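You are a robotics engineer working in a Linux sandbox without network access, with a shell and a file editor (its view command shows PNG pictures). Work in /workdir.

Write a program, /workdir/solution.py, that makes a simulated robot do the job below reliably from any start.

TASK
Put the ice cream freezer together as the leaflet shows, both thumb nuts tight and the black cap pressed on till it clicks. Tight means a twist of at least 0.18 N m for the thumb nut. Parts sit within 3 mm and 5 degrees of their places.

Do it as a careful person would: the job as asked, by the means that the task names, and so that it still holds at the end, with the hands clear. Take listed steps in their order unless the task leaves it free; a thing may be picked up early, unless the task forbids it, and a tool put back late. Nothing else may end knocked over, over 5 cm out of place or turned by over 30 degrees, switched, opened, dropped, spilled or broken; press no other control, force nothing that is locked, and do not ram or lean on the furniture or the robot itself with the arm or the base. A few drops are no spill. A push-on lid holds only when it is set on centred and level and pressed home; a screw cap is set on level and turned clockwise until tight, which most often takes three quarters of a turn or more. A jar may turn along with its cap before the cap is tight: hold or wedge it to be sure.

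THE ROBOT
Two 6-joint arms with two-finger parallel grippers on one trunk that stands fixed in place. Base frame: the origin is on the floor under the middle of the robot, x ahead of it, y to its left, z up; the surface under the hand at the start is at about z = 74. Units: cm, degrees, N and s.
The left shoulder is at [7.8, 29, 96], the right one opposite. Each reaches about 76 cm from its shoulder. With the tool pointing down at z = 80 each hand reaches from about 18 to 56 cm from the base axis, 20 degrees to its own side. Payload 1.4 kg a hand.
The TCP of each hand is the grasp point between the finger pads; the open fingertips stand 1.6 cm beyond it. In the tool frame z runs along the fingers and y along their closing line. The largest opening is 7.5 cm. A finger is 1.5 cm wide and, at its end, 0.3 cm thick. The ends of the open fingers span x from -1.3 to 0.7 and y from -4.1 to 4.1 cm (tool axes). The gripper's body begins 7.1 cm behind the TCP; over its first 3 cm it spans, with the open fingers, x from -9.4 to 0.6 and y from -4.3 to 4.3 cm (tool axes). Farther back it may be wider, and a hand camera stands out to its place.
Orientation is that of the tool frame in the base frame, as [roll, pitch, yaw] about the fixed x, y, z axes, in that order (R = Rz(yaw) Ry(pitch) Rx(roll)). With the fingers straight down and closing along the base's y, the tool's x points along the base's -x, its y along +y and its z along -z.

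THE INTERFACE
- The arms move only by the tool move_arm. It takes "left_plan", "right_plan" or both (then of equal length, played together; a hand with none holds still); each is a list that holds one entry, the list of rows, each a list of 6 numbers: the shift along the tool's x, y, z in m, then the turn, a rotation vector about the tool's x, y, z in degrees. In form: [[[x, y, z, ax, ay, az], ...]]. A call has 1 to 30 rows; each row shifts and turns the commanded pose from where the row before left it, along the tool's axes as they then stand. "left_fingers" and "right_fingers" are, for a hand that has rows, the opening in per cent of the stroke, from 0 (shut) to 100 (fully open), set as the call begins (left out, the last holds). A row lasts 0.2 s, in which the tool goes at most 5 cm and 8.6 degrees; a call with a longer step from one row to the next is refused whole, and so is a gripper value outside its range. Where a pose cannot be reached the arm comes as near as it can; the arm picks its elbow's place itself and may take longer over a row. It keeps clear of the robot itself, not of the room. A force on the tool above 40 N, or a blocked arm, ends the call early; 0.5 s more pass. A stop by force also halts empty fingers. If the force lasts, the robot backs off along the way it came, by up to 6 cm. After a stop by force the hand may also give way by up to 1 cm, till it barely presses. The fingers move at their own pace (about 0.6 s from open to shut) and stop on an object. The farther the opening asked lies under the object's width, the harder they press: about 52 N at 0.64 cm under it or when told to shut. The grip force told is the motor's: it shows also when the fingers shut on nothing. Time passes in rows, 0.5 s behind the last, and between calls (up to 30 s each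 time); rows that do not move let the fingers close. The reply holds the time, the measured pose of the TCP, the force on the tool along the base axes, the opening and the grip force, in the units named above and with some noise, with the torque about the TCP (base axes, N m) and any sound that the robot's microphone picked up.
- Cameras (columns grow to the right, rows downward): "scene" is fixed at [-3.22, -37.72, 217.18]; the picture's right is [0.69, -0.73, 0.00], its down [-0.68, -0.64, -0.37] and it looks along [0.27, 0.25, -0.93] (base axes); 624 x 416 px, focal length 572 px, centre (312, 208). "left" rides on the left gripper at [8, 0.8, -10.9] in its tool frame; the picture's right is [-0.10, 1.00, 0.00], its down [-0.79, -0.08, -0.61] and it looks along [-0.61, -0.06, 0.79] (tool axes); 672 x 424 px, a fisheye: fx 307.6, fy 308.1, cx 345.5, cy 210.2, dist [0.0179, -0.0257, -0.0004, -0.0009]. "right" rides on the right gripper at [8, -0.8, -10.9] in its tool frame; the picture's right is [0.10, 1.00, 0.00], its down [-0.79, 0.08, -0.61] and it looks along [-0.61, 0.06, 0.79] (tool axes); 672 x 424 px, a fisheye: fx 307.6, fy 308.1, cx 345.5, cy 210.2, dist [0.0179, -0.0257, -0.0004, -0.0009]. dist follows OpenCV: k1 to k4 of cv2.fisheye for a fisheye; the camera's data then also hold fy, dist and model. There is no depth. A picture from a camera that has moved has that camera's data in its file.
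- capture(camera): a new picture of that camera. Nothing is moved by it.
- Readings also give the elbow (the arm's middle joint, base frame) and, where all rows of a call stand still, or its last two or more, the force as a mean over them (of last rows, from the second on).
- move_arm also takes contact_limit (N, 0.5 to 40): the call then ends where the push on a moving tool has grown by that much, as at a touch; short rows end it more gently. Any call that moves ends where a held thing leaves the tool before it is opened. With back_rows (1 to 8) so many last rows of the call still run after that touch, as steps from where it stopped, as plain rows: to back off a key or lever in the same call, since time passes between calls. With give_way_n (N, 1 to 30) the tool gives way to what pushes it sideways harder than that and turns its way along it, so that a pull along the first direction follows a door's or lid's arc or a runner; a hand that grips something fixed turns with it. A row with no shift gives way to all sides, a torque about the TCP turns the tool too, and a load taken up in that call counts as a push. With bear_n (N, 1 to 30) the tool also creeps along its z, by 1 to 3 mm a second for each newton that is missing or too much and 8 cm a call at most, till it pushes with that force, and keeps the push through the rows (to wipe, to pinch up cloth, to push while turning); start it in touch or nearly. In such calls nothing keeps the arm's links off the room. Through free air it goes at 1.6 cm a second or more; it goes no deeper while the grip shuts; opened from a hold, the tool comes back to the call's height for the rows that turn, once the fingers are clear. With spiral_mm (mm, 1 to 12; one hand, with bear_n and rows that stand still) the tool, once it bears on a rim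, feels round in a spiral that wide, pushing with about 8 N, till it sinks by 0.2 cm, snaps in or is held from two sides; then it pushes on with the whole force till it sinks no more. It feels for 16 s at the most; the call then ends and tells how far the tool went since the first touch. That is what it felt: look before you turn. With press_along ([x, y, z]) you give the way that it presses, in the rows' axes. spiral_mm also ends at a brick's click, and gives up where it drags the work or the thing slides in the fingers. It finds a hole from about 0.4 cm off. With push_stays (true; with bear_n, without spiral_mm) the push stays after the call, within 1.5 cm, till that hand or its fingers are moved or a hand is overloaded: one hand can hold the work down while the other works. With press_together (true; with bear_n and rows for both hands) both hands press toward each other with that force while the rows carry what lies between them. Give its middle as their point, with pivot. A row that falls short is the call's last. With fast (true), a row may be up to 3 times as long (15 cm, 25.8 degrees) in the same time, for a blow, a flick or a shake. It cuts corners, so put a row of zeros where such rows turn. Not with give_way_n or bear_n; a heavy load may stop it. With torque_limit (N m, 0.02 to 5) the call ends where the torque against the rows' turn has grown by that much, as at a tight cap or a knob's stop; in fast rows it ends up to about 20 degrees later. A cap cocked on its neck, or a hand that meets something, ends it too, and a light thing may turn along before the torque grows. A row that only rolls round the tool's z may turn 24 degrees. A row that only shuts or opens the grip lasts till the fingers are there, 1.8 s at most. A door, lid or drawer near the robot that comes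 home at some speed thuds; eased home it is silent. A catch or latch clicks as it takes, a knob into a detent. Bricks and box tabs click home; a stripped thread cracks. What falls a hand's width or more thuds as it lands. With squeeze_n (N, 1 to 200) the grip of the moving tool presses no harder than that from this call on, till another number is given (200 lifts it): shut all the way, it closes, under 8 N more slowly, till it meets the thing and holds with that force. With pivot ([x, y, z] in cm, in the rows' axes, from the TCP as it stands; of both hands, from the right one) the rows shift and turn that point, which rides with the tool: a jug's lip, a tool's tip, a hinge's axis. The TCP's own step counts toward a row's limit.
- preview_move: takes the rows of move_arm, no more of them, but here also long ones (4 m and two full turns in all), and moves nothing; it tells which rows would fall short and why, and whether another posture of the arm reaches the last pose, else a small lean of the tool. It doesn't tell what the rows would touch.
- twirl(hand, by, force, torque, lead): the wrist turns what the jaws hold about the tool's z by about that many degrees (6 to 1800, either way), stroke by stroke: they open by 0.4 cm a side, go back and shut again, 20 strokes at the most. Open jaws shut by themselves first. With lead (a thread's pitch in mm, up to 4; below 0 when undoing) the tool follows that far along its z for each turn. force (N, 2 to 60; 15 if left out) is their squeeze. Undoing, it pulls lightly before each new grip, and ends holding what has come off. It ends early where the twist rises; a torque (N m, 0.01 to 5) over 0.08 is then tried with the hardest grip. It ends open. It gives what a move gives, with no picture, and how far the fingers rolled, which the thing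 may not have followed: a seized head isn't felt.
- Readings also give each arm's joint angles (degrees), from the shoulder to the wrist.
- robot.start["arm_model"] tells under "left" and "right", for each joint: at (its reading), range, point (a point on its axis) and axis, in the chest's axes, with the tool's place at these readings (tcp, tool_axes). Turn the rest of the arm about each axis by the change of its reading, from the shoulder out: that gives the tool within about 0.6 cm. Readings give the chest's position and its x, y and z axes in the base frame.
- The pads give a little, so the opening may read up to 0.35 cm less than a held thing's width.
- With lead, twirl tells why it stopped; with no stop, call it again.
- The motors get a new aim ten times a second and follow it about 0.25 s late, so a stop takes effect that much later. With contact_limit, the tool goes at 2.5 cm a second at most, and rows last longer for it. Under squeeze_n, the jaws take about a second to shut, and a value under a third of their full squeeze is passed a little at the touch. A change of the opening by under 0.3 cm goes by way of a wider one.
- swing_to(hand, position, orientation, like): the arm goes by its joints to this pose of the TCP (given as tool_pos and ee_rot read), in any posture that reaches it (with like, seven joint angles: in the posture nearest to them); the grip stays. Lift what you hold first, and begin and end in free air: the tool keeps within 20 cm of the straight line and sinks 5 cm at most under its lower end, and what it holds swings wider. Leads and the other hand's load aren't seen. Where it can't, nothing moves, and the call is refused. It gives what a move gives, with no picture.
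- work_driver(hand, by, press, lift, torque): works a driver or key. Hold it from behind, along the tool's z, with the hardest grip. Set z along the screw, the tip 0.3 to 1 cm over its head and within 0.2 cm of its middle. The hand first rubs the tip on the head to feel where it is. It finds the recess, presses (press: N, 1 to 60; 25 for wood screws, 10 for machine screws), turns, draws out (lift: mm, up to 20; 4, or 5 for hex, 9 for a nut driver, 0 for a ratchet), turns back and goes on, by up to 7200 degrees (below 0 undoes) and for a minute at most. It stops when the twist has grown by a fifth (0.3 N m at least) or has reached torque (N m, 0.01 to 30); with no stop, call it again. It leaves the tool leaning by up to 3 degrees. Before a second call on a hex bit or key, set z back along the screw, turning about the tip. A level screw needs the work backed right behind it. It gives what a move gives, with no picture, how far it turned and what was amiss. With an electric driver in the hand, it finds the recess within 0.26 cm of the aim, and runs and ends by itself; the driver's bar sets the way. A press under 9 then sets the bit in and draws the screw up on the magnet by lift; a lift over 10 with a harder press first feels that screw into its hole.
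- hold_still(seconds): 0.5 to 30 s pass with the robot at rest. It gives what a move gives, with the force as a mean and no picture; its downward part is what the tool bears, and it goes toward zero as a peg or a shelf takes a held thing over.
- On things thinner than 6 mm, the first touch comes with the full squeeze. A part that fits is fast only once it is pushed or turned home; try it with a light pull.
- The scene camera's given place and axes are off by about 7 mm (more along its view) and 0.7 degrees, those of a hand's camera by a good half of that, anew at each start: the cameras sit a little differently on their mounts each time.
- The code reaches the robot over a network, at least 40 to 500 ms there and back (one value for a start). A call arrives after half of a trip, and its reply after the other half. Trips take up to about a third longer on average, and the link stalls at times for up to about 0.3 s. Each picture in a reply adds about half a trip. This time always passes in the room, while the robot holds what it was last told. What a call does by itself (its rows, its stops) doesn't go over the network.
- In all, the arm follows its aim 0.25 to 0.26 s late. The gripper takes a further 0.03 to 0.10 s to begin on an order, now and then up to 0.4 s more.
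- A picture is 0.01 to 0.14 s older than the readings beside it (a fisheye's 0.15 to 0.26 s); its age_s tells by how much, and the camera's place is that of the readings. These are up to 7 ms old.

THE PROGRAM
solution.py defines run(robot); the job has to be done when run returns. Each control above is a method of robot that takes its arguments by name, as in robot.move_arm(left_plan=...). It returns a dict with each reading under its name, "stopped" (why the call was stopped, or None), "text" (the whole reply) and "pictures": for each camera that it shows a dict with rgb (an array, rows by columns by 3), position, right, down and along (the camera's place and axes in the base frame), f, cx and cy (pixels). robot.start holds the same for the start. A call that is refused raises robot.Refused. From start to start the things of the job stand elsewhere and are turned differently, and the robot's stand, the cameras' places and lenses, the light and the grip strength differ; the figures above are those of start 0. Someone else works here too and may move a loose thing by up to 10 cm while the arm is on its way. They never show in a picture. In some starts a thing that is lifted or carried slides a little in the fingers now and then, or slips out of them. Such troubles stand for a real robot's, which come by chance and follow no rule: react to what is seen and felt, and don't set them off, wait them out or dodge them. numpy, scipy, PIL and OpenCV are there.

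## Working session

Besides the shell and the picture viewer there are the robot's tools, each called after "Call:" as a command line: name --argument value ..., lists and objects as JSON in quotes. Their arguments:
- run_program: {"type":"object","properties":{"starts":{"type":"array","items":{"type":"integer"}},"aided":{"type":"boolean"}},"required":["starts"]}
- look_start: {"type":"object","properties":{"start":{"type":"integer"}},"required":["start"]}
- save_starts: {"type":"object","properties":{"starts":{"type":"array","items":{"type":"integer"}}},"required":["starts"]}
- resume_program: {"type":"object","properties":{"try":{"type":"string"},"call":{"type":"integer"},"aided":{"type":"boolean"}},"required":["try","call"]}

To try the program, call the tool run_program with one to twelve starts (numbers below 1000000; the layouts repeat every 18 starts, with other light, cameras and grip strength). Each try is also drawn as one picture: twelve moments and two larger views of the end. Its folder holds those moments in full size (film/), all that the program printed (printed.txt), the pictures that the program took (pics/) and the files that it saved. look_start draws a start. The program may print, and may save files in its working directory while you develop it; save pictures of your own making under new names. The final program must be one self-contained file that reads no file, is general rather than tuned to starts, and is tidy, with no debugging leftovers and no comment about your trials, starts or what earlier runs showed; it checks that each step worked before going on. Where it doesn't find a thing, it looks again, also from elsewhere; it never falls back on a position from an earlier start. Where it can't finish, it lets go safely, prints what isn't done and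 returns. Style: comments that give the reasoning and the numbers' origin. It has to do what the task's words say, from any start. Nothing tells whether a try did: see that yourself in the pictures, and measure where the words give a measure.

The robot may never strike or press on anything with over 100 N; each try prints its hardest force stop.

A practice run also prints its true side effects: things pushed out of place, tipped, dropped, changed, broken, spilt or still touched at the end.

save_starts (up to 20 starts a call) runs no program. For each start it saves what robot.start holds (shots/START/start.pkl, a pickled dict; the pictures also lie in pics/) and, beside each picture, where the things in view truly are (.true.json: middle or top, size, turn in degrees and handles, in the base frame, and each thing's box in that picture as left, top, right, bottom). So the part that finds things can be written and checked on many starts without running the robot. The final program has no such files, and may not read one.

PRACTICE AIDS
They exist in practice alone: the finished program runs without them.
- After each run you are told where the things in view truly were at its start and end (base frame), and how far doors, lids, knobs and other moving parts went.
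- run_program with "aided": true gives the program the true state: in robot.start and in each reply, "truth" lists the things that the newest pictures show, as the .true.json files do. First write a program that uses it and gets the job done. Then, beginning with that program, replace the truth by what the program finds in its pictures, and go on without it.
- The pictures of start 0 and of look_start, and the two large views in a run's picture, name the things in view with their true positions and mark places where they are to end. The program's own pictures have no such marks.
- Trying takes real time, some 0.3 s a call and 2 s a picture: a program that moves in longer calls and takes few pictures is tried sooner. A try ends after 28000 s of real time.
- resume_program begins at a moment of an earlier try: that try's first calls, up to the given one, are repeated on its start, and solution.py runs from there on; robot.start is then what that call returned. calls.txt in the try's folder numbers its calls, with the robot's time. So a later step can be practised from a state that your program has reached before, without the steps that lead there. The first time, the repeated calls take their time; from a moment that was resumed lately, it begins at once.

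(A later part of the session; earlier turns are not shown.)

```bash
cd /workdir && cat src/plan.py src/find.py
```

```text
TRUNK_FRONT, TRUNK_TOP = 13.5, 97.0  # the arms refuse to bring a hand closer to their stand
SPOTS = np.array([(x, y, TABLE + 2.0) for x in range(28, 54, 5) for y in range(-25, 45, 5)])  # for setting a part down
DETOUR = 10.0  # the cost of setting a part down and taking it anew

Hold = namedtuple('Hold', 'cost arm grip tool')


@cache
def hand_dots(width):
    """Points on the hand at this opening, and the room that each should keep: errors of
    pose and of steering grow with the distance from the fingertips."""
    fingers = Mesh(*finger_pieces(width, tip=1.6))
    fine, coarse = fingers.dots(0.4), np.vstack([fingers.cloud, Mesh(PALM, *WRIST).dots(1.4)])
    dots = np.vstack([fine[fine[:, 2] > -1.5], coarse[coarse[:, 2] <= -1.5]])
    return dots, np.minimum(0.2 + 0.22 * (1.6 - dots[:, 2]), 1.6)


def distances(points, obstacles, most, floor=TABLE):
    """From each point to the table, the robot's trunk or the obstacles (mesh, pose), up to most."""
    trunk = np.maximum(points[:, 0] - TRUNK_FRONT, points[:, 2] - TRUNK_TOP)
    least = np.minimum(np.minimum(points[:, 2] - floor, trunk), most)
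    low, high = points.min(axis=0), points.max(axis=0)
    for mesh, T in obstacles:
        middle = apply(T, mesh.middle)
        if np.linalg.norm(np.clip(middle, low, high) - middle) < mesh.radius + most:
            local = (points - T[:3, 3]) @ T[:3, :3]
            near = np.all(np.abs(local - mesh.middle) < mesh.half + most, axis=1)
            if near.any():
                least[near] = np.minimum(least[near], mesh.tree.query(local[near], distance_upper_bound=most)[0])
    return least


def hand_room(T, width, obstacles):
    """The share, up to 1, that the hand at T keeps of the room that it should."""
    dots, margins = hand_dots(round(width, 1))
    return min(1, np.min(distances(apply(T, dots), obstacles, 1.6) / margins))


@cache
def fits_round(kind, grip):
    """Whether the slightly opened hand keeps clear of the part itself."""
    return kind.mesh.tree.query(apply(grip.tool, hand_dots(round(grip.width + 1.0, 1))[0]), distance_upper_bound=1)[0].min() > 0.17


def strain(arm, T, lift, least=3):
    """A cost for working at each tool pose and up to lift cm above it; inf out of reach."""
    q, slack = arm.posture(T)
    slack = np.minimum(slack, arm.slack(shifted(T, Z * lift)) + 1)
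    lean = np.degrees(np.arccos(np.clip(-T[..., 2, 2], -1, 1)))
    cost = (np.maximum(0, 12 - slack) / 6) ** 2 + ((q[..., 4] - 90) / 40) ** 2 + (q[..., 5] / 90) ** 2 + (np.maximum(0, 55 - q[..., 2]) / 20) ** 2
    return np.where(slack > least, cost + (lean / 42) ** 2 + 0.5 * (T[..., 2, 0] > 0.05), np.inf)


def easiest(choices, lift, opening, obstacles, sure=1.0):
    """Of the choices (holds with many tool poses and a cost for each) the one that is easiest to reach
    with room for the hand, opened by so much; or None. sure scales the margins that it must keep."""
    costs = [(cost, hold, T) for hold in choices for cost, T in zip(hold.cost + strain(hold.arm, hold.tool, lift, 3 * sure), hold.tool) if cost < np.inf]
    best = None
    for cost, hold, T in sorted(costs, key=lambda c: c[0]):
        if best and cost >= best.cost - 0.2:
            break
        free = 1
        for up in np.r_[0, np.arange(1.5, min(lift, 6), 2)]:
            free = min(free, hand_room(shifted(T, Z * up), hold.grip.width + opening, obstacles))
            if free <= 0.5 * sure:
                break
        cost += 20 * (1 - free) ** 2
        if free > 0.5 * sure and not (best and cost >= best.cost):
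            best = Hold(cost, hold.arm, hold.grip, T)
    return best


def on_rest(kind, grip, rest, tilts):
    """The tool poses, with their costs, at which the grip holds the part on the table in that rest, or
    tipped about the closing line by one of the tilts so that it falls into the rest when let go."""
    dots, margins = hand_dots(round(grip.width + 2, 1))
    tools, costs = [], []
    for T in rest @ kind.alike:
        line = (T @ grip.tool)[:3, 1]
        if abs(line[2]) < 0.26:
            ways = []
            for tilt in tilts:
                tool = kind.on_table(pose(R=rot(line * tilt)) @ T) @ grip.tool
                free = min(1, np.min((dots @ tool[2, :3] + tool[2, 3] - TABLE) / margins))
                if free > 0.55:
                    ways.append((20 * (1 - free) ** 2 + (tilt / 6) ** 2 + (line[2] / 0.13) ** 2, tool))
            for cost, tool in sorted(ways, key=lambda w: w[0])[:1]:
                tools.append(tool)
                costs.append(cost)
    return np.array(tools).reshape(-1, 4, 4), np.array(costs)


def outward(arm, point):
    return np.degrees(np.arctan2(*(point - arm.chain.base)[1::-1]))


def raised(arm, T, height, blend, load):
    """A pose that the arm reaches, up and back from T, with the lowest of the load's points (tool
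    axes) at the height. blend: 0 goes straight up, 1 back along the fingers."""
    back = unit((1 - blend) * Z - blend * T[:3, 2])
    away = heading(outward(arm, T[:3, 3]))
    for extra in np.arange(0, 12):
        for inward in (1, -1):  # far out the hand must lean more and draw in, near the trunk the opposite
            U = shifted(turned(T, np.cross(away, Z) * 4 * extra * inward, T[:3, 3]), -away * extra * inward)
            U = shifted(U, back * max(0, height - apply(U, load)[:, 2].min()) / back[2])
            if arm.slack(U) > 4 and hand_room(U, 7.5, []) > 0.9:
                return U
    return None


def joint_path(arm, start, poses):
    """Readings through these true poses, straight in the joints' angles, so within reach all along."""
    path = [start]
    for T in poses:
        first, last = path[-1], arm.joints_for(T)
        count = int(np.abs((last - first) / [4, 4, 4.5, 5, 5.5, 7]).max()) + 1
        path += [first + (last - first) * (i + 1) / count for i in range(count)]
    return path[1:]


class Planner:
    """Chooses arms, grips and ways."""

    def __init__(self, rig):
        self.rig = rig

    def named(self, name):
        return next(p for p in self.rig.parts if p.name == name)

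    def held(self, arm):
        return next((p for p in self.rig.parts if p.holder is arm), None)

    def obstacles(self, *but):
        return [(p.mesh, p.pose()) for p in self.rig.parts if p.seen and p not in but and not isinstance(p.holder, Arm)]

    def seats(self, part):
        """The poses at which the part is home, and a cost for each."""
        kind, pail = part.kind, self.named('pail').pose()
        if part.name == 'crank':  # it goes on the dasher's square; the leaflet shows it across the bridge
            yaws = wrap(yaw_of(inv(pail) @ self.named('dasher').pose()), 90) + np.arange(0, 360, 90)
            return np.array([pail @ upright(Z * kind.seat, yaw) for yaw in yaws]), np.array([3.0, 0, 3, 0])
        return pail @ pose([part.stud, 0, kind.seat]) @ kind.alike, np.zeros(kind.turns)

    def at_seat(self, part, arm, grip, sure=1.0):
        seats, costs = self.seats(part)
        tools = seats @ grip.tool
        if part.name == 'nut':  # with the wrist wound back, for a long first stroke
            costs = costs + 1.5 + np.clip(arm.posture(tools)[0][:, 5], -90, 90) / 60
        return easiest([Hold(costs + grip.cost, arm, grip, tools)], part.kind.lift(), 1, self.obstacles(part), sure) if grip.final else None

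    def holds(self, part):
        return [(arm, grip) for arm in self.rig.arms for grip in part.kind.grips if fits_round(part.kind, grip)]

    def finishes(self, part):
        """All holds in which the part can be set in its place."""
        return {(arm, grip): hold for arm, grip in self.holds(part) if (hold := self.at_seat(part, arm, grip))}

    def plan(self, part, patient=True):
        """The hold in which to take the part, and whether it is to go straight to its place from there."""
        poses, others = part.pose() @ part.kind.alike, self.obstacles(part)
        lift = 4 if part.holder is None else max(4, part.kind.lift())
        finishes, takes = self.finishes(part), []
        for sure in (1.0, 0.4):
            takes = takes or [hold for arm, grip in self.holds(part) if (hold := easiest([Hold(0, arm, grip, poses @ grip.tool)], lift, 2, others, sure))]
        cost, best = min(((h.cost + finishes[h.arm, h.grip].cost, h) for h in takes if (h.arm, h.grip) in finishes), key=lambda c: c[0], default=(np.inf, None))
        if takes and (best is None or patient and cost > DETOUR + 4):
            put = self.relay(part, [h._replace(cost=h.cost + h.grip.cost) for h in takes], finishes)
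            if put and put.cost + DETOUR < cost:
                return next(h for h in takes if (h.arm, h.grip) == (put.arm, put.grip))._replace(cost=put.cost + DETOUR), False
        if best is None:
            raise Trouble('no hand can take the %s' % part.name)
        return best._replace(cost=cost), True

    def relay(self, part, takes, finishes):
        """Where and how to set the part down, in one of the holds given, so that the next hold does better:
        one that reaches its place or, for a fallen part, one that turns it further upright."""
        kind, others, best = part.kind, self.obstacles(part), None
        rests = [rest for rest in kind.rests if apply(rest, kind.mesh.points)[:, 2].min() < TABLE + 0.1]
        tilts = range(-12, 13, 4) if len(rests) > 1 else [0]
        for rest in rests:
            stage = round(tilt_of(rest) / 90)
            onward = [*finishes.values()] + [Hold(DETOUR * (stage + 0.5) + costs.min(), arm, grip, None) for arm, grip in self.holds(part) for lower in rests
                                 if round(tilt_of(lower) / 90) == stage - 1 and len(costs := on_rest(kind, grip, lower, tilts)[1])]
            radius = np.linalg.norm(apply(rest, kind.mesh.points)[:, :2], axis=1).max()
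            room = distances(SPOTS, others, radius + 6, floor=0) - radius
            yaws = np.arange(0, 360 / kind.turns if stage != 1 else 360, 22.5)
            places = np.array([upright([*spot[:2], 0], yaw) for spot in SPOTS[room > 1.5] for yaw in yaws]).reshape(-1, 4, 4)
            legs = [[hold._replace(cost=hold.cost + costs, tool=tools) for hold in holds for tools, costs in [on_rest(kind, hold.grip, rest, ways)] if len(tools)]
                    for holds, ways in ((takes, tilts), (onward, [0]))]
            if not legs[0] or not len(places):
                continue
            # Where no next hold is in sight, setting the part down is still better than holding on.
            bounds = [np.min([np.full(len(places), most), *((h.cost + strain(h.arm, places[:, None] @ h.tool, 4)).min(axis=1) for h in leg)], axis=0)
                      for leg, most in zip(legs, (np.inf, 10 * DETOUR))]
            crowding = np.repeat(6 - room[room > 1.5], len(yaws)) / 2
            for i in np.argsort(sum(bounds) + crowding)[:40]:
                if sum(bounds)[i] + crowding[i] >= (best.cost - 0.5 if best else np.inf):
                    break
                put, take = (easiest([h._replace(tool=places[i] @ h.tool) for h in leg], 4, 2, others) for leg in legs)
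                if put:
                    put = put._replace(cost=put.cost + (take.cost if take else 10 * DETOUR) + crowding[i])
                    best = put if not best or put.cost < best.cost else best
        return best

    def load(self, arm):
        """Points (tool axes) of the hand and of what it holds."""
        part = self.held(arm)
        if part is None:
            return np.vstack([hand_dots(7.5)[0][::3], hand_dots(3.0)[0][::3]])
        return np.vstack([hand_dots(round(arm.width, 1))[0][::2], apply(part.local, part.mesh.cloud)])

    def top(self):
        """A height that clears everything, found or not: the pail and the dasher are 16 cm tall."""
        return max([TABLE + 16] + [apply(T, mesh.points)[:, 2].max() for mesh, T in self.obstacles()]) + 2.5

    def route(self, arm, goal):
        """Readings of a way to the goal that passes over everything: (up and across, down)."""
        dots, obstacles, start = self.load(arm), self.obstacles(), arm.pose()
        ends = [distances(apply(T, dots), obstacles, 2.0).min() for T in (start, goal)]
        best = -np.inf, None
        for height, first, last in [(self.top() + up, a, b) for up in (0, 4) for a, b in ((0.3, 0.8), (0, 0.3), (0, 0), (0.6, 0), (0.8, 1), (1, 0.4))]:
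            vias = [raised(arm, start, height, first, dots), raised(arm, goal, height, last, dots)]
            if any(T is None for T in vias):
                continue
            across = joint_path(arm, arm.q, vias)
            down = joint_path(arm, across[-1], [goal])
            worst = 0
            for q in across + down:
                T = arm.pose_at(q)
                need = min(1.8, *(end + 0.15 * gap(T, U)[0] - 0.3 for end, U in zip(ends, (start, goal))))
                worst = min(worst, distances(apply(T, dots), obstacles, 2.0).min() - need)
            if worst > best[0]:
                best = worst, (across, down)
            if worst >= 0:
                break
        if best[0] < -1.2:
            raise Trouble('no clear way for the %s hand' % arm.side)
        if best[0] < 0: print('   route short by', best[0])  # dev
        return best[1]

    def lookout(self, point, eyes=()):
        """An arm and a pose over everything from which its camera sees the point, away from these places."""
        best, obstacles = (np.inf, None, None), self.obstacles()
        for arm in (arm for arm in self.rig.arms if not self.held(arm)):
            for yaw, lean, far in [(a, b, c) for a in range(-90, 91, 30) for b in (-10, 10, 30, 45) for c in (26, 33, 40, 48)]:
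                R = hand_down(outward(arm, point) + yaw, lean)
                ray = R @ unit(np.array([-0.3, 0, 1]))  # the fingers leave the picture's upper part free
                eye = point - ray * far
                T = pose(eye - R @ arm.camera.local[:3, 3], R)
                cost = far / 8 + float(strain(arm, T, 0, 6)) + 3 * (lean > 30) + 8 * any(np.linalg.norm(eye - e) < 9 for e in eyes)
                if cost < best[0]:
                    dots = apply(T, hand_dots(7.5)[0])
                    # The leaflet stands behind the parts and is taller than they are.
                    if dots[:, 2].min() > self.top() and dots[:, 0].max() < 64 and hand_room(T, 7.5, []) == 1:
                        cost += 20 * (first_hit(ray[None], [(mesh, shifted(U, -eye)) for mesh, U in obstacles])[0] < far - 5)
                        best = min(best, (cost, arm, T), key=lambda b: b[0])
        return best[1:]
STANDING = doubt((2, 2, 0.02), (0.15, 0.15, 10))
FALLEN = doubt((2, 2, 0.1), (4, 4, 10))
SEATED = doubt((0.2, 0.2, 0.6), (4, 4, 10))


class Finder:
    """Finds parts on the table. The leaflet's drawings and the walls can pass for a part in one picture,
    so a part counts as found only when pictures from two different places agree on it."""

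    def __init__(self, rig):
        self.rig, self.views, self.leads, self.hunches = rig, [], {}, []

    def add(self, view):
        """Takes a view in; the parts already known tell where its camera is."""
        self.views.append(self.rig.kept(view))
        for part in self.rig.parts:
            if part.seen and part.holder is None:
                self.rig.sight(view, part)

    def find(self, part, rests, radius, seats=()):
        """Tries the likeliest places on the table within radius of where the part last was, and these
        poses on the pail."""
        rig, leads, last = self.rig, [], part.pose()
        for view in self.views:
            C, key = inv(view.camera.pose()), (view, part.name, len(rests), radius)
            if key not in self.leads:
                known = [(p.mesh, C @ p.pose()) for p in rig.parts if p.seen and p.holder is not part]
                self.leads[key] = [(score, C @ T) for score, T in sightings(view, part.kind, rests, known, last[:3, 3], radius)]
            leads += [(score, view, inv(C) @ T) for score, T in self.leads[key]]
        saved, best, done = rig.belief.saved(), (0, None), []
        for score, source, T in sorted(leads, key=lambda t: -t[0])[:12] + [(1, None, T) for T in seats]:
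            if score < 0.6 * best[0] or any(gap(T, U)[0] < 1 and abs(T[2, 2] - U[2, 2]) < 0.5 for U in done):
                continue
            if source:
                self.lay(part, source, T, rests, last)
            else:
                part.put(rig.parts[0], inv(rig.parts[0].pose()) @ T, SEATED)
            merit = self.test(part, source)
            print('     try', part.name, f'{score:.2f}', source and self.views.index(source), p6(T), '->', f'{merit:.2f}', np.array(self.marks))  # dev
            if merit > 0:
                done.append(part.pose())
            if merit > best[0]:
                best = merit, rig.belief.saved()
            rig.belief.restore(saved)
        if best[1]:
            rig.belief.restore(best[1])
            part.seen = True

    def lay(self, part, source, T, rests, last):
        """Supposes the part where the source shows it. That camera may have been put right since, so
        the part is laid back on the table."""
        rest = min(rests, key=lambda R: np.linalg.norm(R[2, :3] - T[2, :3]) + 0.1 * abs(R[2, 3] - T[2, 3]))
        eye, middle = source.camera.pose()[:3, 3], apply(T, part.mesh.middle)
        middle = eye + (middle - eye) * (apply(rest, part.mesh.middle)[2] - eye[2]) / (middle[2] - eye[2])
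        T, standing = upright([*middle[:2], 0], yaw_of(T @ inv(rest))) @ rest, abs(rest[2, 2]) > 0.9
        part.put(None, min(T @ part.kind.alike, key=lambda U: gap(U, last)[1]) if standing else T, np.zeros(6))
        part.loosen(STANDING if standing and (part.name != 'bridge' or len(rests) == 1) else FALLEN, pose(middle))

    def test(self, part, source):
        """How well the views agree with the part as supposed, or 0."""
        agree, against = [], 0
        self.marks = []  # dev
        for view in sorted(self.views[::-1], key=lambda v: v is not source):
            fit = self.rig.sight(view, part)
            self.marks.append(fit.support * (fit.share > 0.4))  # dev
            if view is source and not fit.good:
                return 0
            if fit.share > 0.4 and fit.count >= 12:
                against += not fit.good
                if fit.good and fit.support > 0.7:
                    agree.append((fit.support, view.camera.pose()[:3, 3]))
        taken = source and any(np.linalg.norm(p.middle() - part.middle()) < 0.8 * min(p.mesh.half.max(), part.mesh.half.max())
                               for p in self.rig.parts if p.seen and p.kind.grips and p.holder is None)
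        if taken or len(agree) <= against:
            return 0
        # Of a real part, over 80 per cent of the outline lies on edges; of a look-alike, under 70.
        merit = max(((a + b) / 2 for a, p in agree for b, q in agree if np.linalg.norm(p - q) > 5), default=0)
        if merit > 0.79:
            return (merit + np.mean([a for a, _ in agree])) / 2
        self.hunches.append((max(a for a, _ in agree), part, part.middle()))
        return 0
```

```bash
cd /workdir && cat src/geom.py src/belief.py src/parts.py src/devbase.py src/ecommon.py src/m1.py mk.sh brief.sh dbg.sh
```

```text
from collections import namedtuple
from copy import copy
from functools import cache, cached_property, partial

import cv2
import numpy as np
from scipy.spatial import ConvexHull, cKDTree
from scipy.spatial.transform import Rotation

X, Y, Z = np.eye(3)


def unit(v):
    return v / np.maximum(np.linalg.norm(v, axis=-1, keepdims=True), 1e-12)


def rot(vector):
    """Rotation matrix of a rotation vector in degrees."""
    return cv2.Rodrigues(np.radians(np.asarray(vector, float)))[0]


def rotvec(R):
    return Rotation.from_matrix(R[:3, :3]).as_rotvec(degrees=True)


def pose(p=(0, 0, 0), R=None):
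    T = np.eye(4)
    T[:3, 3] = p
    if R is not None:
        T[:3, :3] = R
    return T


def inv(T):
    return pose(-T[:3, :3].T @ T[:3, 3], T[:3, :3].T)


def apply(T, points):
    return np.asarray(points, float) @ T[:3, :3].T + T[:3, 3]


def shifted(T, by):
    return pose(by) @ T


def turned(T, vector, about):
    R = rot(vector)
    return pose(about - R @ about, R) @ T


def upright(p, yaw=0.0):
    return pose(p, rot(Z * yaw))


def yaw_of(T):
    return np.degrees(np.arctan2(T[1, 0], T[0, 0]))


def tilt_of(T):
    return np.degrees(np.arccos(np.clip(T[2, 2], -1, 1)))


def wrap(angle, period=360.0):
    return (angle + period / 2) % period - period / 2


def heading(yaw):
    return np.array([np.cos(np.radians(yaw)), np.sin(np.radians(yaw)), 0.0])


def between(A, B, t):
    """The pose a share t of the way from A to B."""
    return pose(A[:3, 3] + t * (B[:3, 3] - A[:3, 3]), A[:3, :3] @ rot(t * rotvec(inv(A) @ B)))


def gap(A, B):
    """Distance (cm) and angle (degrees) between two poses."""
    return np.linalg.norm(A[:3, 3] - B[:3, 3]), np.linalg.norm(rotvec(inv(A) @ B))


def hand_down(yaw=0.0, lean=0.0, roll=0.0):
    """Tool axes with the fingers down and the camera behind them as seen along yaw; then the
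    fingers lean forward by lean, and the hand rolls about them by roll."""
    return rot(Z * yaw) @ np.diag([-1.0, 1, -1]) @ rot(-Y * lean) @ rot(Z * roll)


class Chain:
    """Kinematics of one arm, from the robot's own arm model. Joint angles are in degrees."""

    def __init__(self, model, chest):
        used = [0, 1, 3, 4, 5, 6]  # the third entry of the model is no joint on this arm
        self.used = used
        self.points = np.array(model['point'])[used] + chest
        self.axes = unit(np.array(model['axis'])[used])
        self.at = np.array(model['at'])[used]
        self.tool = pose(np.array(model['tcp']) + chest, Rotation.from_matrix(np.array(model['tool_axes']).T).as_matrix())
        self.low, self.high = np.array(model['range'])[used].T
        # Restate the model in the posture with the upper arm upright and the fingers down.
        rest = np.array([0.0, 0, 90, 90, 90, 0])
        self.tool, self.points, self.axes = self.links(rest)
        self.axes, self.at = np.round(self.axes), rest
        self.tool[:3, :3] = np.round(self.tool[:3, :3])
        self.base = self.points[0]
        self.points[:, 1] = self.tool[1, 3] = self.base[1]
        self.wrist = apply(inv(self.tool), [self.points[5, 0], self.base[1], self.points[4, 2]])

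    def links(self, q):
        """Tool pose, and a point and the direction of each joint's axis."""
        M, points, axes = np.eye(4), [], []
        for p, a, angle in zip(self.points, self.axes, q - self.at):
            points.append(apply(M, p))
            axes.append(M[:3, :3] @ a)
            M = M @ turned(np.eye(4), a * angle, p)
        return M @ self.tool, np.array(points), np.array(axes)

    def forward(self, q):
        return self.links(q)[0]

    def inverse(self, T):
        """Joint angles (elbow up) for one tool pose or many; not a number beyond the arm's length."""
        x, y, z = np.moveaxis(T[..., :3, :3] @ self.wrist + T[..., :3, 3] - self.base, -1, 0)
        swing = np.arctan2(y, x)
        R, c, s = T[..., :3, :3] @ self.tool[:3, :3].T, np.cos(swing)[..., None], np.sin(swing)[..., None]
        ahead, across = c * R[..., 0, :] + s * R[..., 1, :], c * R[..., 1, :] - s * R[..., 0, :]
        pitch, side = np.arctan2(ahead[..., 2], R[..., 2, 2]), -np.arcsin(np.clip(across[..., 2], -1, 1))
        roll = np.arctan2(across[..., 0], across[..., 1])
        shoulder, elbow, knuckle, cross = (self.points[[1, 2, 3, 4]] - self.base)[:, [0, 2]]
        drop = knuckle[1] - cross[1]
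        out, up = np.hypot(x, y) + drop * np.sin(pitch) - shoulder[0], z + drop * np.cos(pitch) - shoulder[1]
        upper, fore, d = np.linalg.norm(elbow - shoulder), np.linalg.norm(knuckle - elbow), np.hypot(out, up)
        d = np.where((abs(upper - fore) < d) & (d < upper + fore), d, np.nan)
        lift = np.arctan2(out, up) - np.arccos((upper**2 + d**2 - fore**2) / (2 * upper * d))
        bend = np.arccos((d**2 - upper**2 - fore**2) / (2 * upper * fore)) - np.arctan2(*(knuckle - elbow))
        turns = [swing * self.axes[0, 2], lift, bend, pitch - lift - bend, side * self.axes[4, 0], roll * self.axes[5, 2]]
        return self.at + np.degrees(np.stack(turns, axis=-1))


def adjoint(T):
    """Restates a small motion (shift in cm, turn in rad) from the axes of T in those that T is given in."""
    A = np.zeros((6, 6))
    A[:3, :3] = A[3:, 3:] = T[:3, :3]
    A[:3, 3:] = np.cross(T[:3, 3], T[:3, :3].T).T
    return A


def nudge(motion):
    return pose(motion[:3], rot(np.degrees(motion[3:])))


def motion_of(T):
    return np.r_[T[:3, 3], np.radians(rotvec(T))]


def doubt(shift, turn):
    """Standard deviations of a pose, from cm and degrees (each one number or three)."""
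    return np.r_[np.ones(3) * shift, np.radians(np.ones(3) * turn)]
class Belief:
    """One Kalman filter over the arms' errors, the cameras' mounts and the parts' poses. It keeps
    what they have in common, so that a part seen beside the pail is known well against the pail
    even while both are known poorly in the room."""

    def __init__(self):
        self.P, self.members = np.zeros((0, 0)), []

    def claim(self, member, spread):
        n = len(self.P)
        self.P = np.pad(self.P, (0, len(spread)))
        self.P[n:, n:] = np.diag(np.square(spread))
        self.members.append(member)
        return slice(n, len(self.P))

    def loosen(self, slot, spread, axes=None):
        root = np.diag(spread) if axes is None else adjoint(axes) * spread
        self.P[slot, slot] += root @ root.T

    def forget(self, slot, spread):
        self.P[slot], self.P[:, slot] = 0, 0
        self.loosen(slot, spread)

    def saved(self):
        return self.P.copy(), [dict(vars(member)) for member in self.members]

    def restore(self, saved):
        self.P = saved[0].copy()
        for member, state in zip(self.members, saved[1]):
            vars(member).update(state)

    def against(self, thing, other):
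        """Rates of the thing's motion (in its own axes) as seen from the other, or from the room."""
        return adjoint(inv(thing.pose())) @ (thing.rates() - (other.rates() if other else 0))

    def covariance(self, H):
        return H @ self.P @ H.T + 1e-9 * np.eye(len(H))

    def settle(self, H, motion, information):
        """Takes in a finding that moved the best guess of H x by motion, with that information."""
        S, PH = self.covariance(H), self.P @ H.T
        change = PH @ np.linalg.solve(S, motion)
        self.P -= PH @ np.linalg.solve(np.eye(len(H)) + information @ S, information) @ PH.T
        self.P = (self.P + self.P.T) / 2
        for member in self.members:
            member.absorb(change[member.slot])

    def measure(self, H, value, spread):
        S, noise = self.covariance(H), np.diag(np.square(spread))
        self.settle(H, S @ np.linalg.solve(S + noise, value), np.linalg.inv(noise))


class Thing:
    """Something with an estimated pose on its holder: an arm, another thing, or (None) the room."""

    def __init__(self, belief, name, mesh, holder=None, local=np.eye(4), spread=np.zeros(6)):
        self.belief, self.name, self.mesh, self.holder, self.local = belief, name, mesh, holder, local
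        self.slot = belief.claim(self, spread)

    def pose(self):
        return self.holder.pose() @ self.local if self.holder else self.local

    def rates(self):
        """Its motion in the room's axes per unit of each of the filter's unknowns."""
        J = self.holder.rates() if self.holder else np.zeros((6, len(self.belief.P)))
        J[:, self.slot] += adjoint(self.pose())
        return J

    def absorb(self, change):
        self.local = self.local @ nudge(change)

    def put(self, holder, local, spread):
        """Starts afresh from this pose."""
        self.holder, self.local = holder, local
        self.belief.forget(self.slot, spread)

    def pass_to(self, holder):
        """From now on it moves with this holder."""
        A = np.eye(len(self.belief.P))
        A[self.slot] = self.belief.against(self, holder)
        self.belief.P = A @ self.belief.P @ A.T
        self.holder, self.local = holder, inv(holder.pose()) @ self.pose() if holder else self.pose()

    def loosen(self, spread, axes=None):
        """It may have moved by spread, in its own axes or in these (given in the room's)."""
        self.belief.loosen(self.slot, spread, None if axes is None else inv(self.pose()) @ axes)

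    def expect(self, other, T, spread):
        """Takes in that it lies at the pose T (room axes) against the other, within spread."""
        self.belief.measure(self.belief.against(self, other), motion_of(inv(self.pose()) @ T), spread)
TABLE = 74.0


def mark(radius, height, paint, sides=16, phase=0.0, at=(0, 0, 0)):
    """The mouth of a hole in a level face."""
    return lathe([(radius + 0.03, height + 0.003, paint), (radius, height + 0.003, 'hole'), (0, height + 0.003, 'hole')], sides, phase, at)


def around(pieces, count):
    return [placed(piece, upright((0, 0, 0), 360 * i / count)) for i in range(count) for piece in pieces]


# The parts, measured from close pictures. Each has its origin under its axis and z up.
FLOOR, RIM, EAR, STUD, STUD_TOP = 1.2, 13.0, 14.3, 9.9, 15.9
PAIL = Mesh(
    lathe([(0, 0, 'green'), (7.6, 0, 'green'), (7.75, 1.92, 'hoop'), (7.82, 2.82, 'green'), (8.37, 9.96, 'hoop'),
           (8.44, 10.87, 'green'), (8.61, RIM, 'green'), (7.7, RIM, 'green'), (6.77, FLOOR, 'wood'), (0, FLOOR, 'wood')], 16),
    lathe([(5, FLOOR, 'iron'), (5, 2.3, 'iron'), (4.08, 2.3, 'iron'), (4.08, FLOOR, 'iron')], 32),
    *around([solid([(x, y, z) for y in (-1.3, 1.3) for x, z in ((8.3, EAR), (11.3, EAR), (11.3, 13.48), (8.27, 9.47))], 'iron'),
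             lathe([(0.28, EAR, 'tin'), (0.28, 15.82, 'tin'), (0.2, STUD_TOP, 'tin'), (0, STUD_TOP, 'tin')], 12, at=(STUD, 0, 0))], 2))
CANISTER = Mesh(lathe([(0, 0, 'mirror'), (4, 0, 'mirror'), (4, 11.19, 'mirror'), (3.7, 11.19, 'tin'), (3.7, 0.4, 'tin'), (0, 0.4, 'tin')], 40))
DASHER = Mesh(
    lathe([(0, 0.1, 'iron'), (0.5, 0.1, 'iron'), (0.5, 13.65, 'iron'), (0, 13.65, 'iron')], 16),
    block((-0.345, 0.345), (-0.345, 0.345), (13.65, 14.83), 'iron'),
    lathe([(0.27, 14.83, 'iron'), (0.27, 15.68, 'iron'), (0.17, 15.8, 'iron'), (0, 15.8, 'iron')], 12),
    *around([block((2.62, 3.47), (-0.275, 0.275), (0.9, 9.26), 'wood'), block((0.3, 3.4), (-0.225, 0.225), (0, 0.88), 'iron'),
             block((0.3, 2.62), (-0.16, 0.16), (4.38, 5.08), 'iron'), block((0.3, 2.62), (-0.16, 0.16), (8.39, 9.09), 'iron')], 4))
LID = Mesh(lathe([(0, 0, 'tin'), (3.6, 0, 'tin'), (3.6, 0.58, 'tin'), (4.26, 0.58, 'tin'), (4.26, 0.84, 'tin'), (1.6, 0.84, 'tin'),
                  (1.6, 2.3, 'tin'), (0.57, 2.3, 'hole'), (0, 2.3, 'hole')], 40))
BRIDGE = Mesh(block((-11.28, 11.28), (-1.51, 1.51), (0, 0.76), 'red'), mark(0.59, 0.76, 'red'),
              *around([mark(0.38, 0.76, 'red', at=(STUD, 0, 0)), block((-7, 7), (1.45, 1.51), (0.76, 0.86), 'red')], 2))
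REST = Mesh(block((-7, 7), (-0.6, 0.6), (0, 0.5), 'wood'), *around([block((6, 7), (-2.5, 2.5), (0, 1.2), 'wood')], 2))
CRANK = Mesh(
    block((-1.1, 1.1), (-1.1, 1.1), (0, 1.2), 'red'), mark(0.555, 1.2, 'red', 4, 45), block((1.1, 6.73), (-0.66, 0.66), (0.04, 0.63), 'red'),
    lathe([(0.57, 0.63, 'wood'), (0.81, 2, 'wood'), (1.085, 3.35, 'wood'), (0.95, 4.6, 'wood'), (0.77, 4.92, 'wood'), (0, 4.92, 'wood')], 20, at=(5.79, 0, 0)))
NUT = Mesh(lathe([(0, 0, 'hole'), (0.36, 0, 'brass'), (0.85, 0, 'brass'), (0.85, 0.4, 'brass'), (1.4, 0.4, 'brass'), (1.4, 1.49, 'brass'),
                  (0.32, 1.49, 'hole'), (0, 1.49, 'hole')], 12))
CAP = Mesh(lathe([(0, 0, 'black'), (0.94, 0, 'black'), (0.935, 1.1, 'black'), (0.85, 1.5, 'black'), (0.42, 1.78, 'black'), (0, 1.8, 'black')]))


def finger_pieces(width, tip=1.25):
    """The two fingers at this opening, in tool axes: cross-sections measured from the hand's camera."""
    sections = ((-7.2, 0.3, 2.42, -9.2, 1), (-5.4, 0.3, 2.42, -6.4, 1), (-1.42, 0.08, 0.75, -2.9, 0.65), (tip, 0, 0.27, -0.58, 0.27))
    return [loft([[(x, side * (width / 2 + y), z) for x, y in ((0.655, inner), (0.655, outer), (back, back_outer), (back, inner))[::side]]
                  for z, inner, outer, back, back_outer in sections], 'black') for side in (-1, 1)]


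PALM = block((-9.4, 0.7), (-5, 5), (-11, -6.6), 'black')
WRIST = [lathe([(0, -24, 'black'), (3.3, -24, 'black'), (3.3, -11, 'black'), (0, -11, 'black')], 8, at=(-4.4, 0, 0)),
         block((6.8, 10.4), (-2.2, 2.2), (-13.4, -9.9), 'black'), block((-1.5, 7), (-1.2, 1.2), (-12.6, -11.2), 'black')]
import pickle,time,os,traceback,glob
np.set_printoptions(precision=2,suppress=True,linewidth=190)
class Recorder:
    def __init__(s,robot): s.r=robot;s.start=robot.start;s.Refused=robot.Refused;s.log=[('start',{},robot.start)];s.n=0
    def __getattr__(s,name):
        def f(**kw):
            s.n+=1
            try: r=getattr(s.r,name)(**kw)
            except s.Refused as e: s.log.append((name,kw,str(e)));print('REFUSED',name,e);raise
            s.log.append((name,kw,r));s.last=r
            if name!='capture':
                known=('stopped','text','time','pictures','truth','chest position','chest axes')
                extra={k:v for k,v in r.items() if k not in known and not k.startswith(('left_','right_')) and 'joints allow' not in k}
                if extra or r.get('stopped'): print('   #',s.n,name,r.get('stopped'),extra)
            return r
        return f
    def save(s):
        out=[]
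        for n,k,r in s.log:
            if isinstance(r,dict) and r.get('pictures'):
                r=dict(r,pictures={c:dict(p,rgb=cv2.imencode('.png',p['rgb'])[1]) for c,p in r['pictures'].items()})
            out.append((n,k,r))
        pickle.dump(out,open('log.pkl','wb'))
def run_dir(run,start='*'): return glob.glob(f'/workdir/runs/{int(run):03d}_start{start}')[0] if start!='*' else glob.glob(f'/workdir/runs/{int(run):03d}_*')[0]
def load_log(run,start='*'):
    L=pickle.load(open(run_dir(run,start)+'/log.pkl','rb'))
    for n,k,r in L:
        if isinstance(r,dict):
            for p in (r.get('pictures') or {}).values(): p['rgb']=cv2.imdecode(p['rgb'],1)
    return L
class Replay:
    class Refused(Exception): pass
    def __init__(s,run,start='*'): s.log=load_log(run,start);s.start=s.log[0][2];s.n=0
    def __getattr__(s,name):
        def f(**kw):
            s.n+=1
            if s.n>=len(s.log): raise SystemExit('end of log')
            n,k,r=s.log[s.n]
            if n!=name or k.get('camera')!=kw.get('camera'): raise SystemExit(f'replay differs at {s.n}: {n} {k.get("camera")} vs {name} {kw.get("camera")}')
            if isinstance(r,str): raise s.Refused(r)
            s.last=r;return r
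        return f
    def save(s): pass
TN={'pail':'freezer pail','canister':'cream canister','dasher':'dasher','lid':'canister lid','bridge':'bridge','crank':'crank','nut':'thumb nut','cap':'crank cap'}
def true_poses(things,name):
    out=[]
    for t in things:
        if t['name']==TN[name]:
            T=upright([*t['centre'][:2],t['foot_top_z'][0]],t['yaw'])
            out.append(T@pose([-2.9,0,0]) if name=='crank' else T)
    return out
def all_truth(start):
    import json
    T={}
    for c in ['scene','left','right']:
        for t in json.load(open(f'/workdir/shots/{start%18}/pics/000_{c}.true.json'))['things']: T[(t['name'],tuple(t['centre']))]=t
    return list(T.values())
def start_no(): return int(os.getcwd().split('start')[-1].split('_')[0])
def p6(T): return np.r_[T[:3,3],rotvec(T)]
def overlay(rig,view,things=None,k=2):
    im=cv2.resize(view.rgb[:,:,::-1],None,fx=k,fy=k,interpolation=cv2.INTER_CUBIC)
    for t in things or rig.parts:
        if not getattr(t,'seen',True): continue
        try: o=Outline(view,t.mesh,inv(view.camera.pose())@t.pose(),rig.hiders(view,t))
        except Exception: continue
        for p in o.pixels: cv2.circle(im,tuple(np.round(((p+.5)*k-.5)*4).astype(int)),3,(0,255,255),-1,cv2.LINE_AA,2)
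    return im
def note(rig,v,fits):
    side=v.arm.side if v.arm else 'scene'
    if fits: print('  see',rig.robot.n,side,', '.join(f'{t.name}{"" if f.good else "!!"} {f.count}:{f.support:.2f}/{f.surprise:.1f}{"J" if f.leapt else ""}' for t,f in fits.items() if f.count))
    cv2.imwrite(f'o{rig.robot.n:03d}_{side}.jpg',overlay(rig,v))
def show(A,t='',T=None):
    print(t,A.side,'#',A.rig.robot.n,'true',A.pose()[:3,3],'' if T is None else f'err {A.pose()[:3,3]-T[:3,3]} {rotvec(A.pose()@inv(T))}','F',A.force,A.torque,'w',A.width,A.grip)
def truth(rig,*names):
    t=rig.robot.last.get('truth') or []
    if isinstance(t,dict): t=t.get('things',[])
    for x in t:
        if any(TN[n]==x['name'] for n in names): print('      truth',*[v for k,v in x.items() if k not in('size','box')])
KEEP=('errors','play','q','aim','bias','way','mount','local','holder','stud','seen','home','fast','missed','grip','width')
def dump(job,tag):
    rig=job.rig;M=rig.belief.members
    def enc(v):
        if any(v is x for x in M): return ('ref',M.index(v))
        return ('grip',vars(v)) if isinstance(v,Grip) else v
    pickle.dump(dict(P=rig.belief.P,members=[{k:enc(v) for k,v in vars(m).items() if k in KEEP} for m in M],n=rig.robot.n,tables=rig.tables,start=getattr(job,'start0',None) or {k:v for k,v in rig.robot.start.items()}),open(f'state_{tag}.pkl','wb'));print('=== state',tag,'at call',rig.robot.n)
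def restore(robot,run,tag,start='*'):
    st=pickle.load(open(f'{run_dir(run,start)}/state_{tag}.pkl','rb'))
    now=robot.start;robot.start=st['start'];job=Job(robot);job.start0=st['start'];rig=job.rig;M=rig.belief.members
    while len(M)<len(st['members']): Thing(rig.belief,'x',None)
    def dec(v):
        if isinstance(v,tuple) and v[0]=='ref': return M[v[1]]
        if isinstance(v,tuple) and v[0]=='grip': g=Grip.__new__(Grip);vars(g).update(v[1]);return g
        return v
    for m,k in zip(M,st['members']):
        for a,v in k.items(): setattr(m,a,dec(v))
    rig.belief.P=st['P'];robot.n=st['n'];rig.tables=st['tables'];robot.last=now
    for A in rig.arms: A.width=None;A.read(now)
    return job
def run(robot):
    import sys
    rec=Recorder(robot);out=sys.stdout;sys.stdout=open('dbg.txt','w',buffering=1)
    try: main(rec,start_no())
    except Exception: traceback.print_exc(file=out);traceback.print_exc(file=sys.stdout)
    finally: rec.save();sys.stdout=out
def main(robot,start):
    job=Job(robot);job.begin();dump(job,'begun')
    all(job.install(p) for p in job.steps)
    job.finish()
    print('DONE',[(p.name,p.home) for p in job.steps])
#!/bin/bash
cd /workdir; for n in "$@"; do cat src/$n.py; echo; echo; done > solution.py; python3 -m py_compile solution.py
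#!/bin/bash
for d in /workdir/runs/$(printf %03d $1)_start${2:-*}; do echo "##### $d"; grep -v '     try\|  see \|truth \|stroke \|turned to\|in hand\|lifted\|   gate\|at grip\|=== state\|tighten\|   start \|torque grew\|sunk 0\|press 8\|heard.: .snap' $d/dbg.txt | cut -c1-170 | awk '/^PICK|^FIT|^SCREW|released/{printf "%s | ", ($1=="released"? "rel" $3 $4 $5 $6 : $1 " " $2 " " $3 " " $4 " " $5 " " $6 " " $7); if($1=="released")print ""; next}{print}' ; done
#!/bin/bash
# dbg.sh RUN START [from-pattern]
f=$(ls -d /workdir/runs/$(printf %03d $1)_start$2)/dbg.txt
grep -v '     try\|  see \|truth thumb' $f | cut -c1-200 | sed -n "/${3:-.}/,\$p"
```

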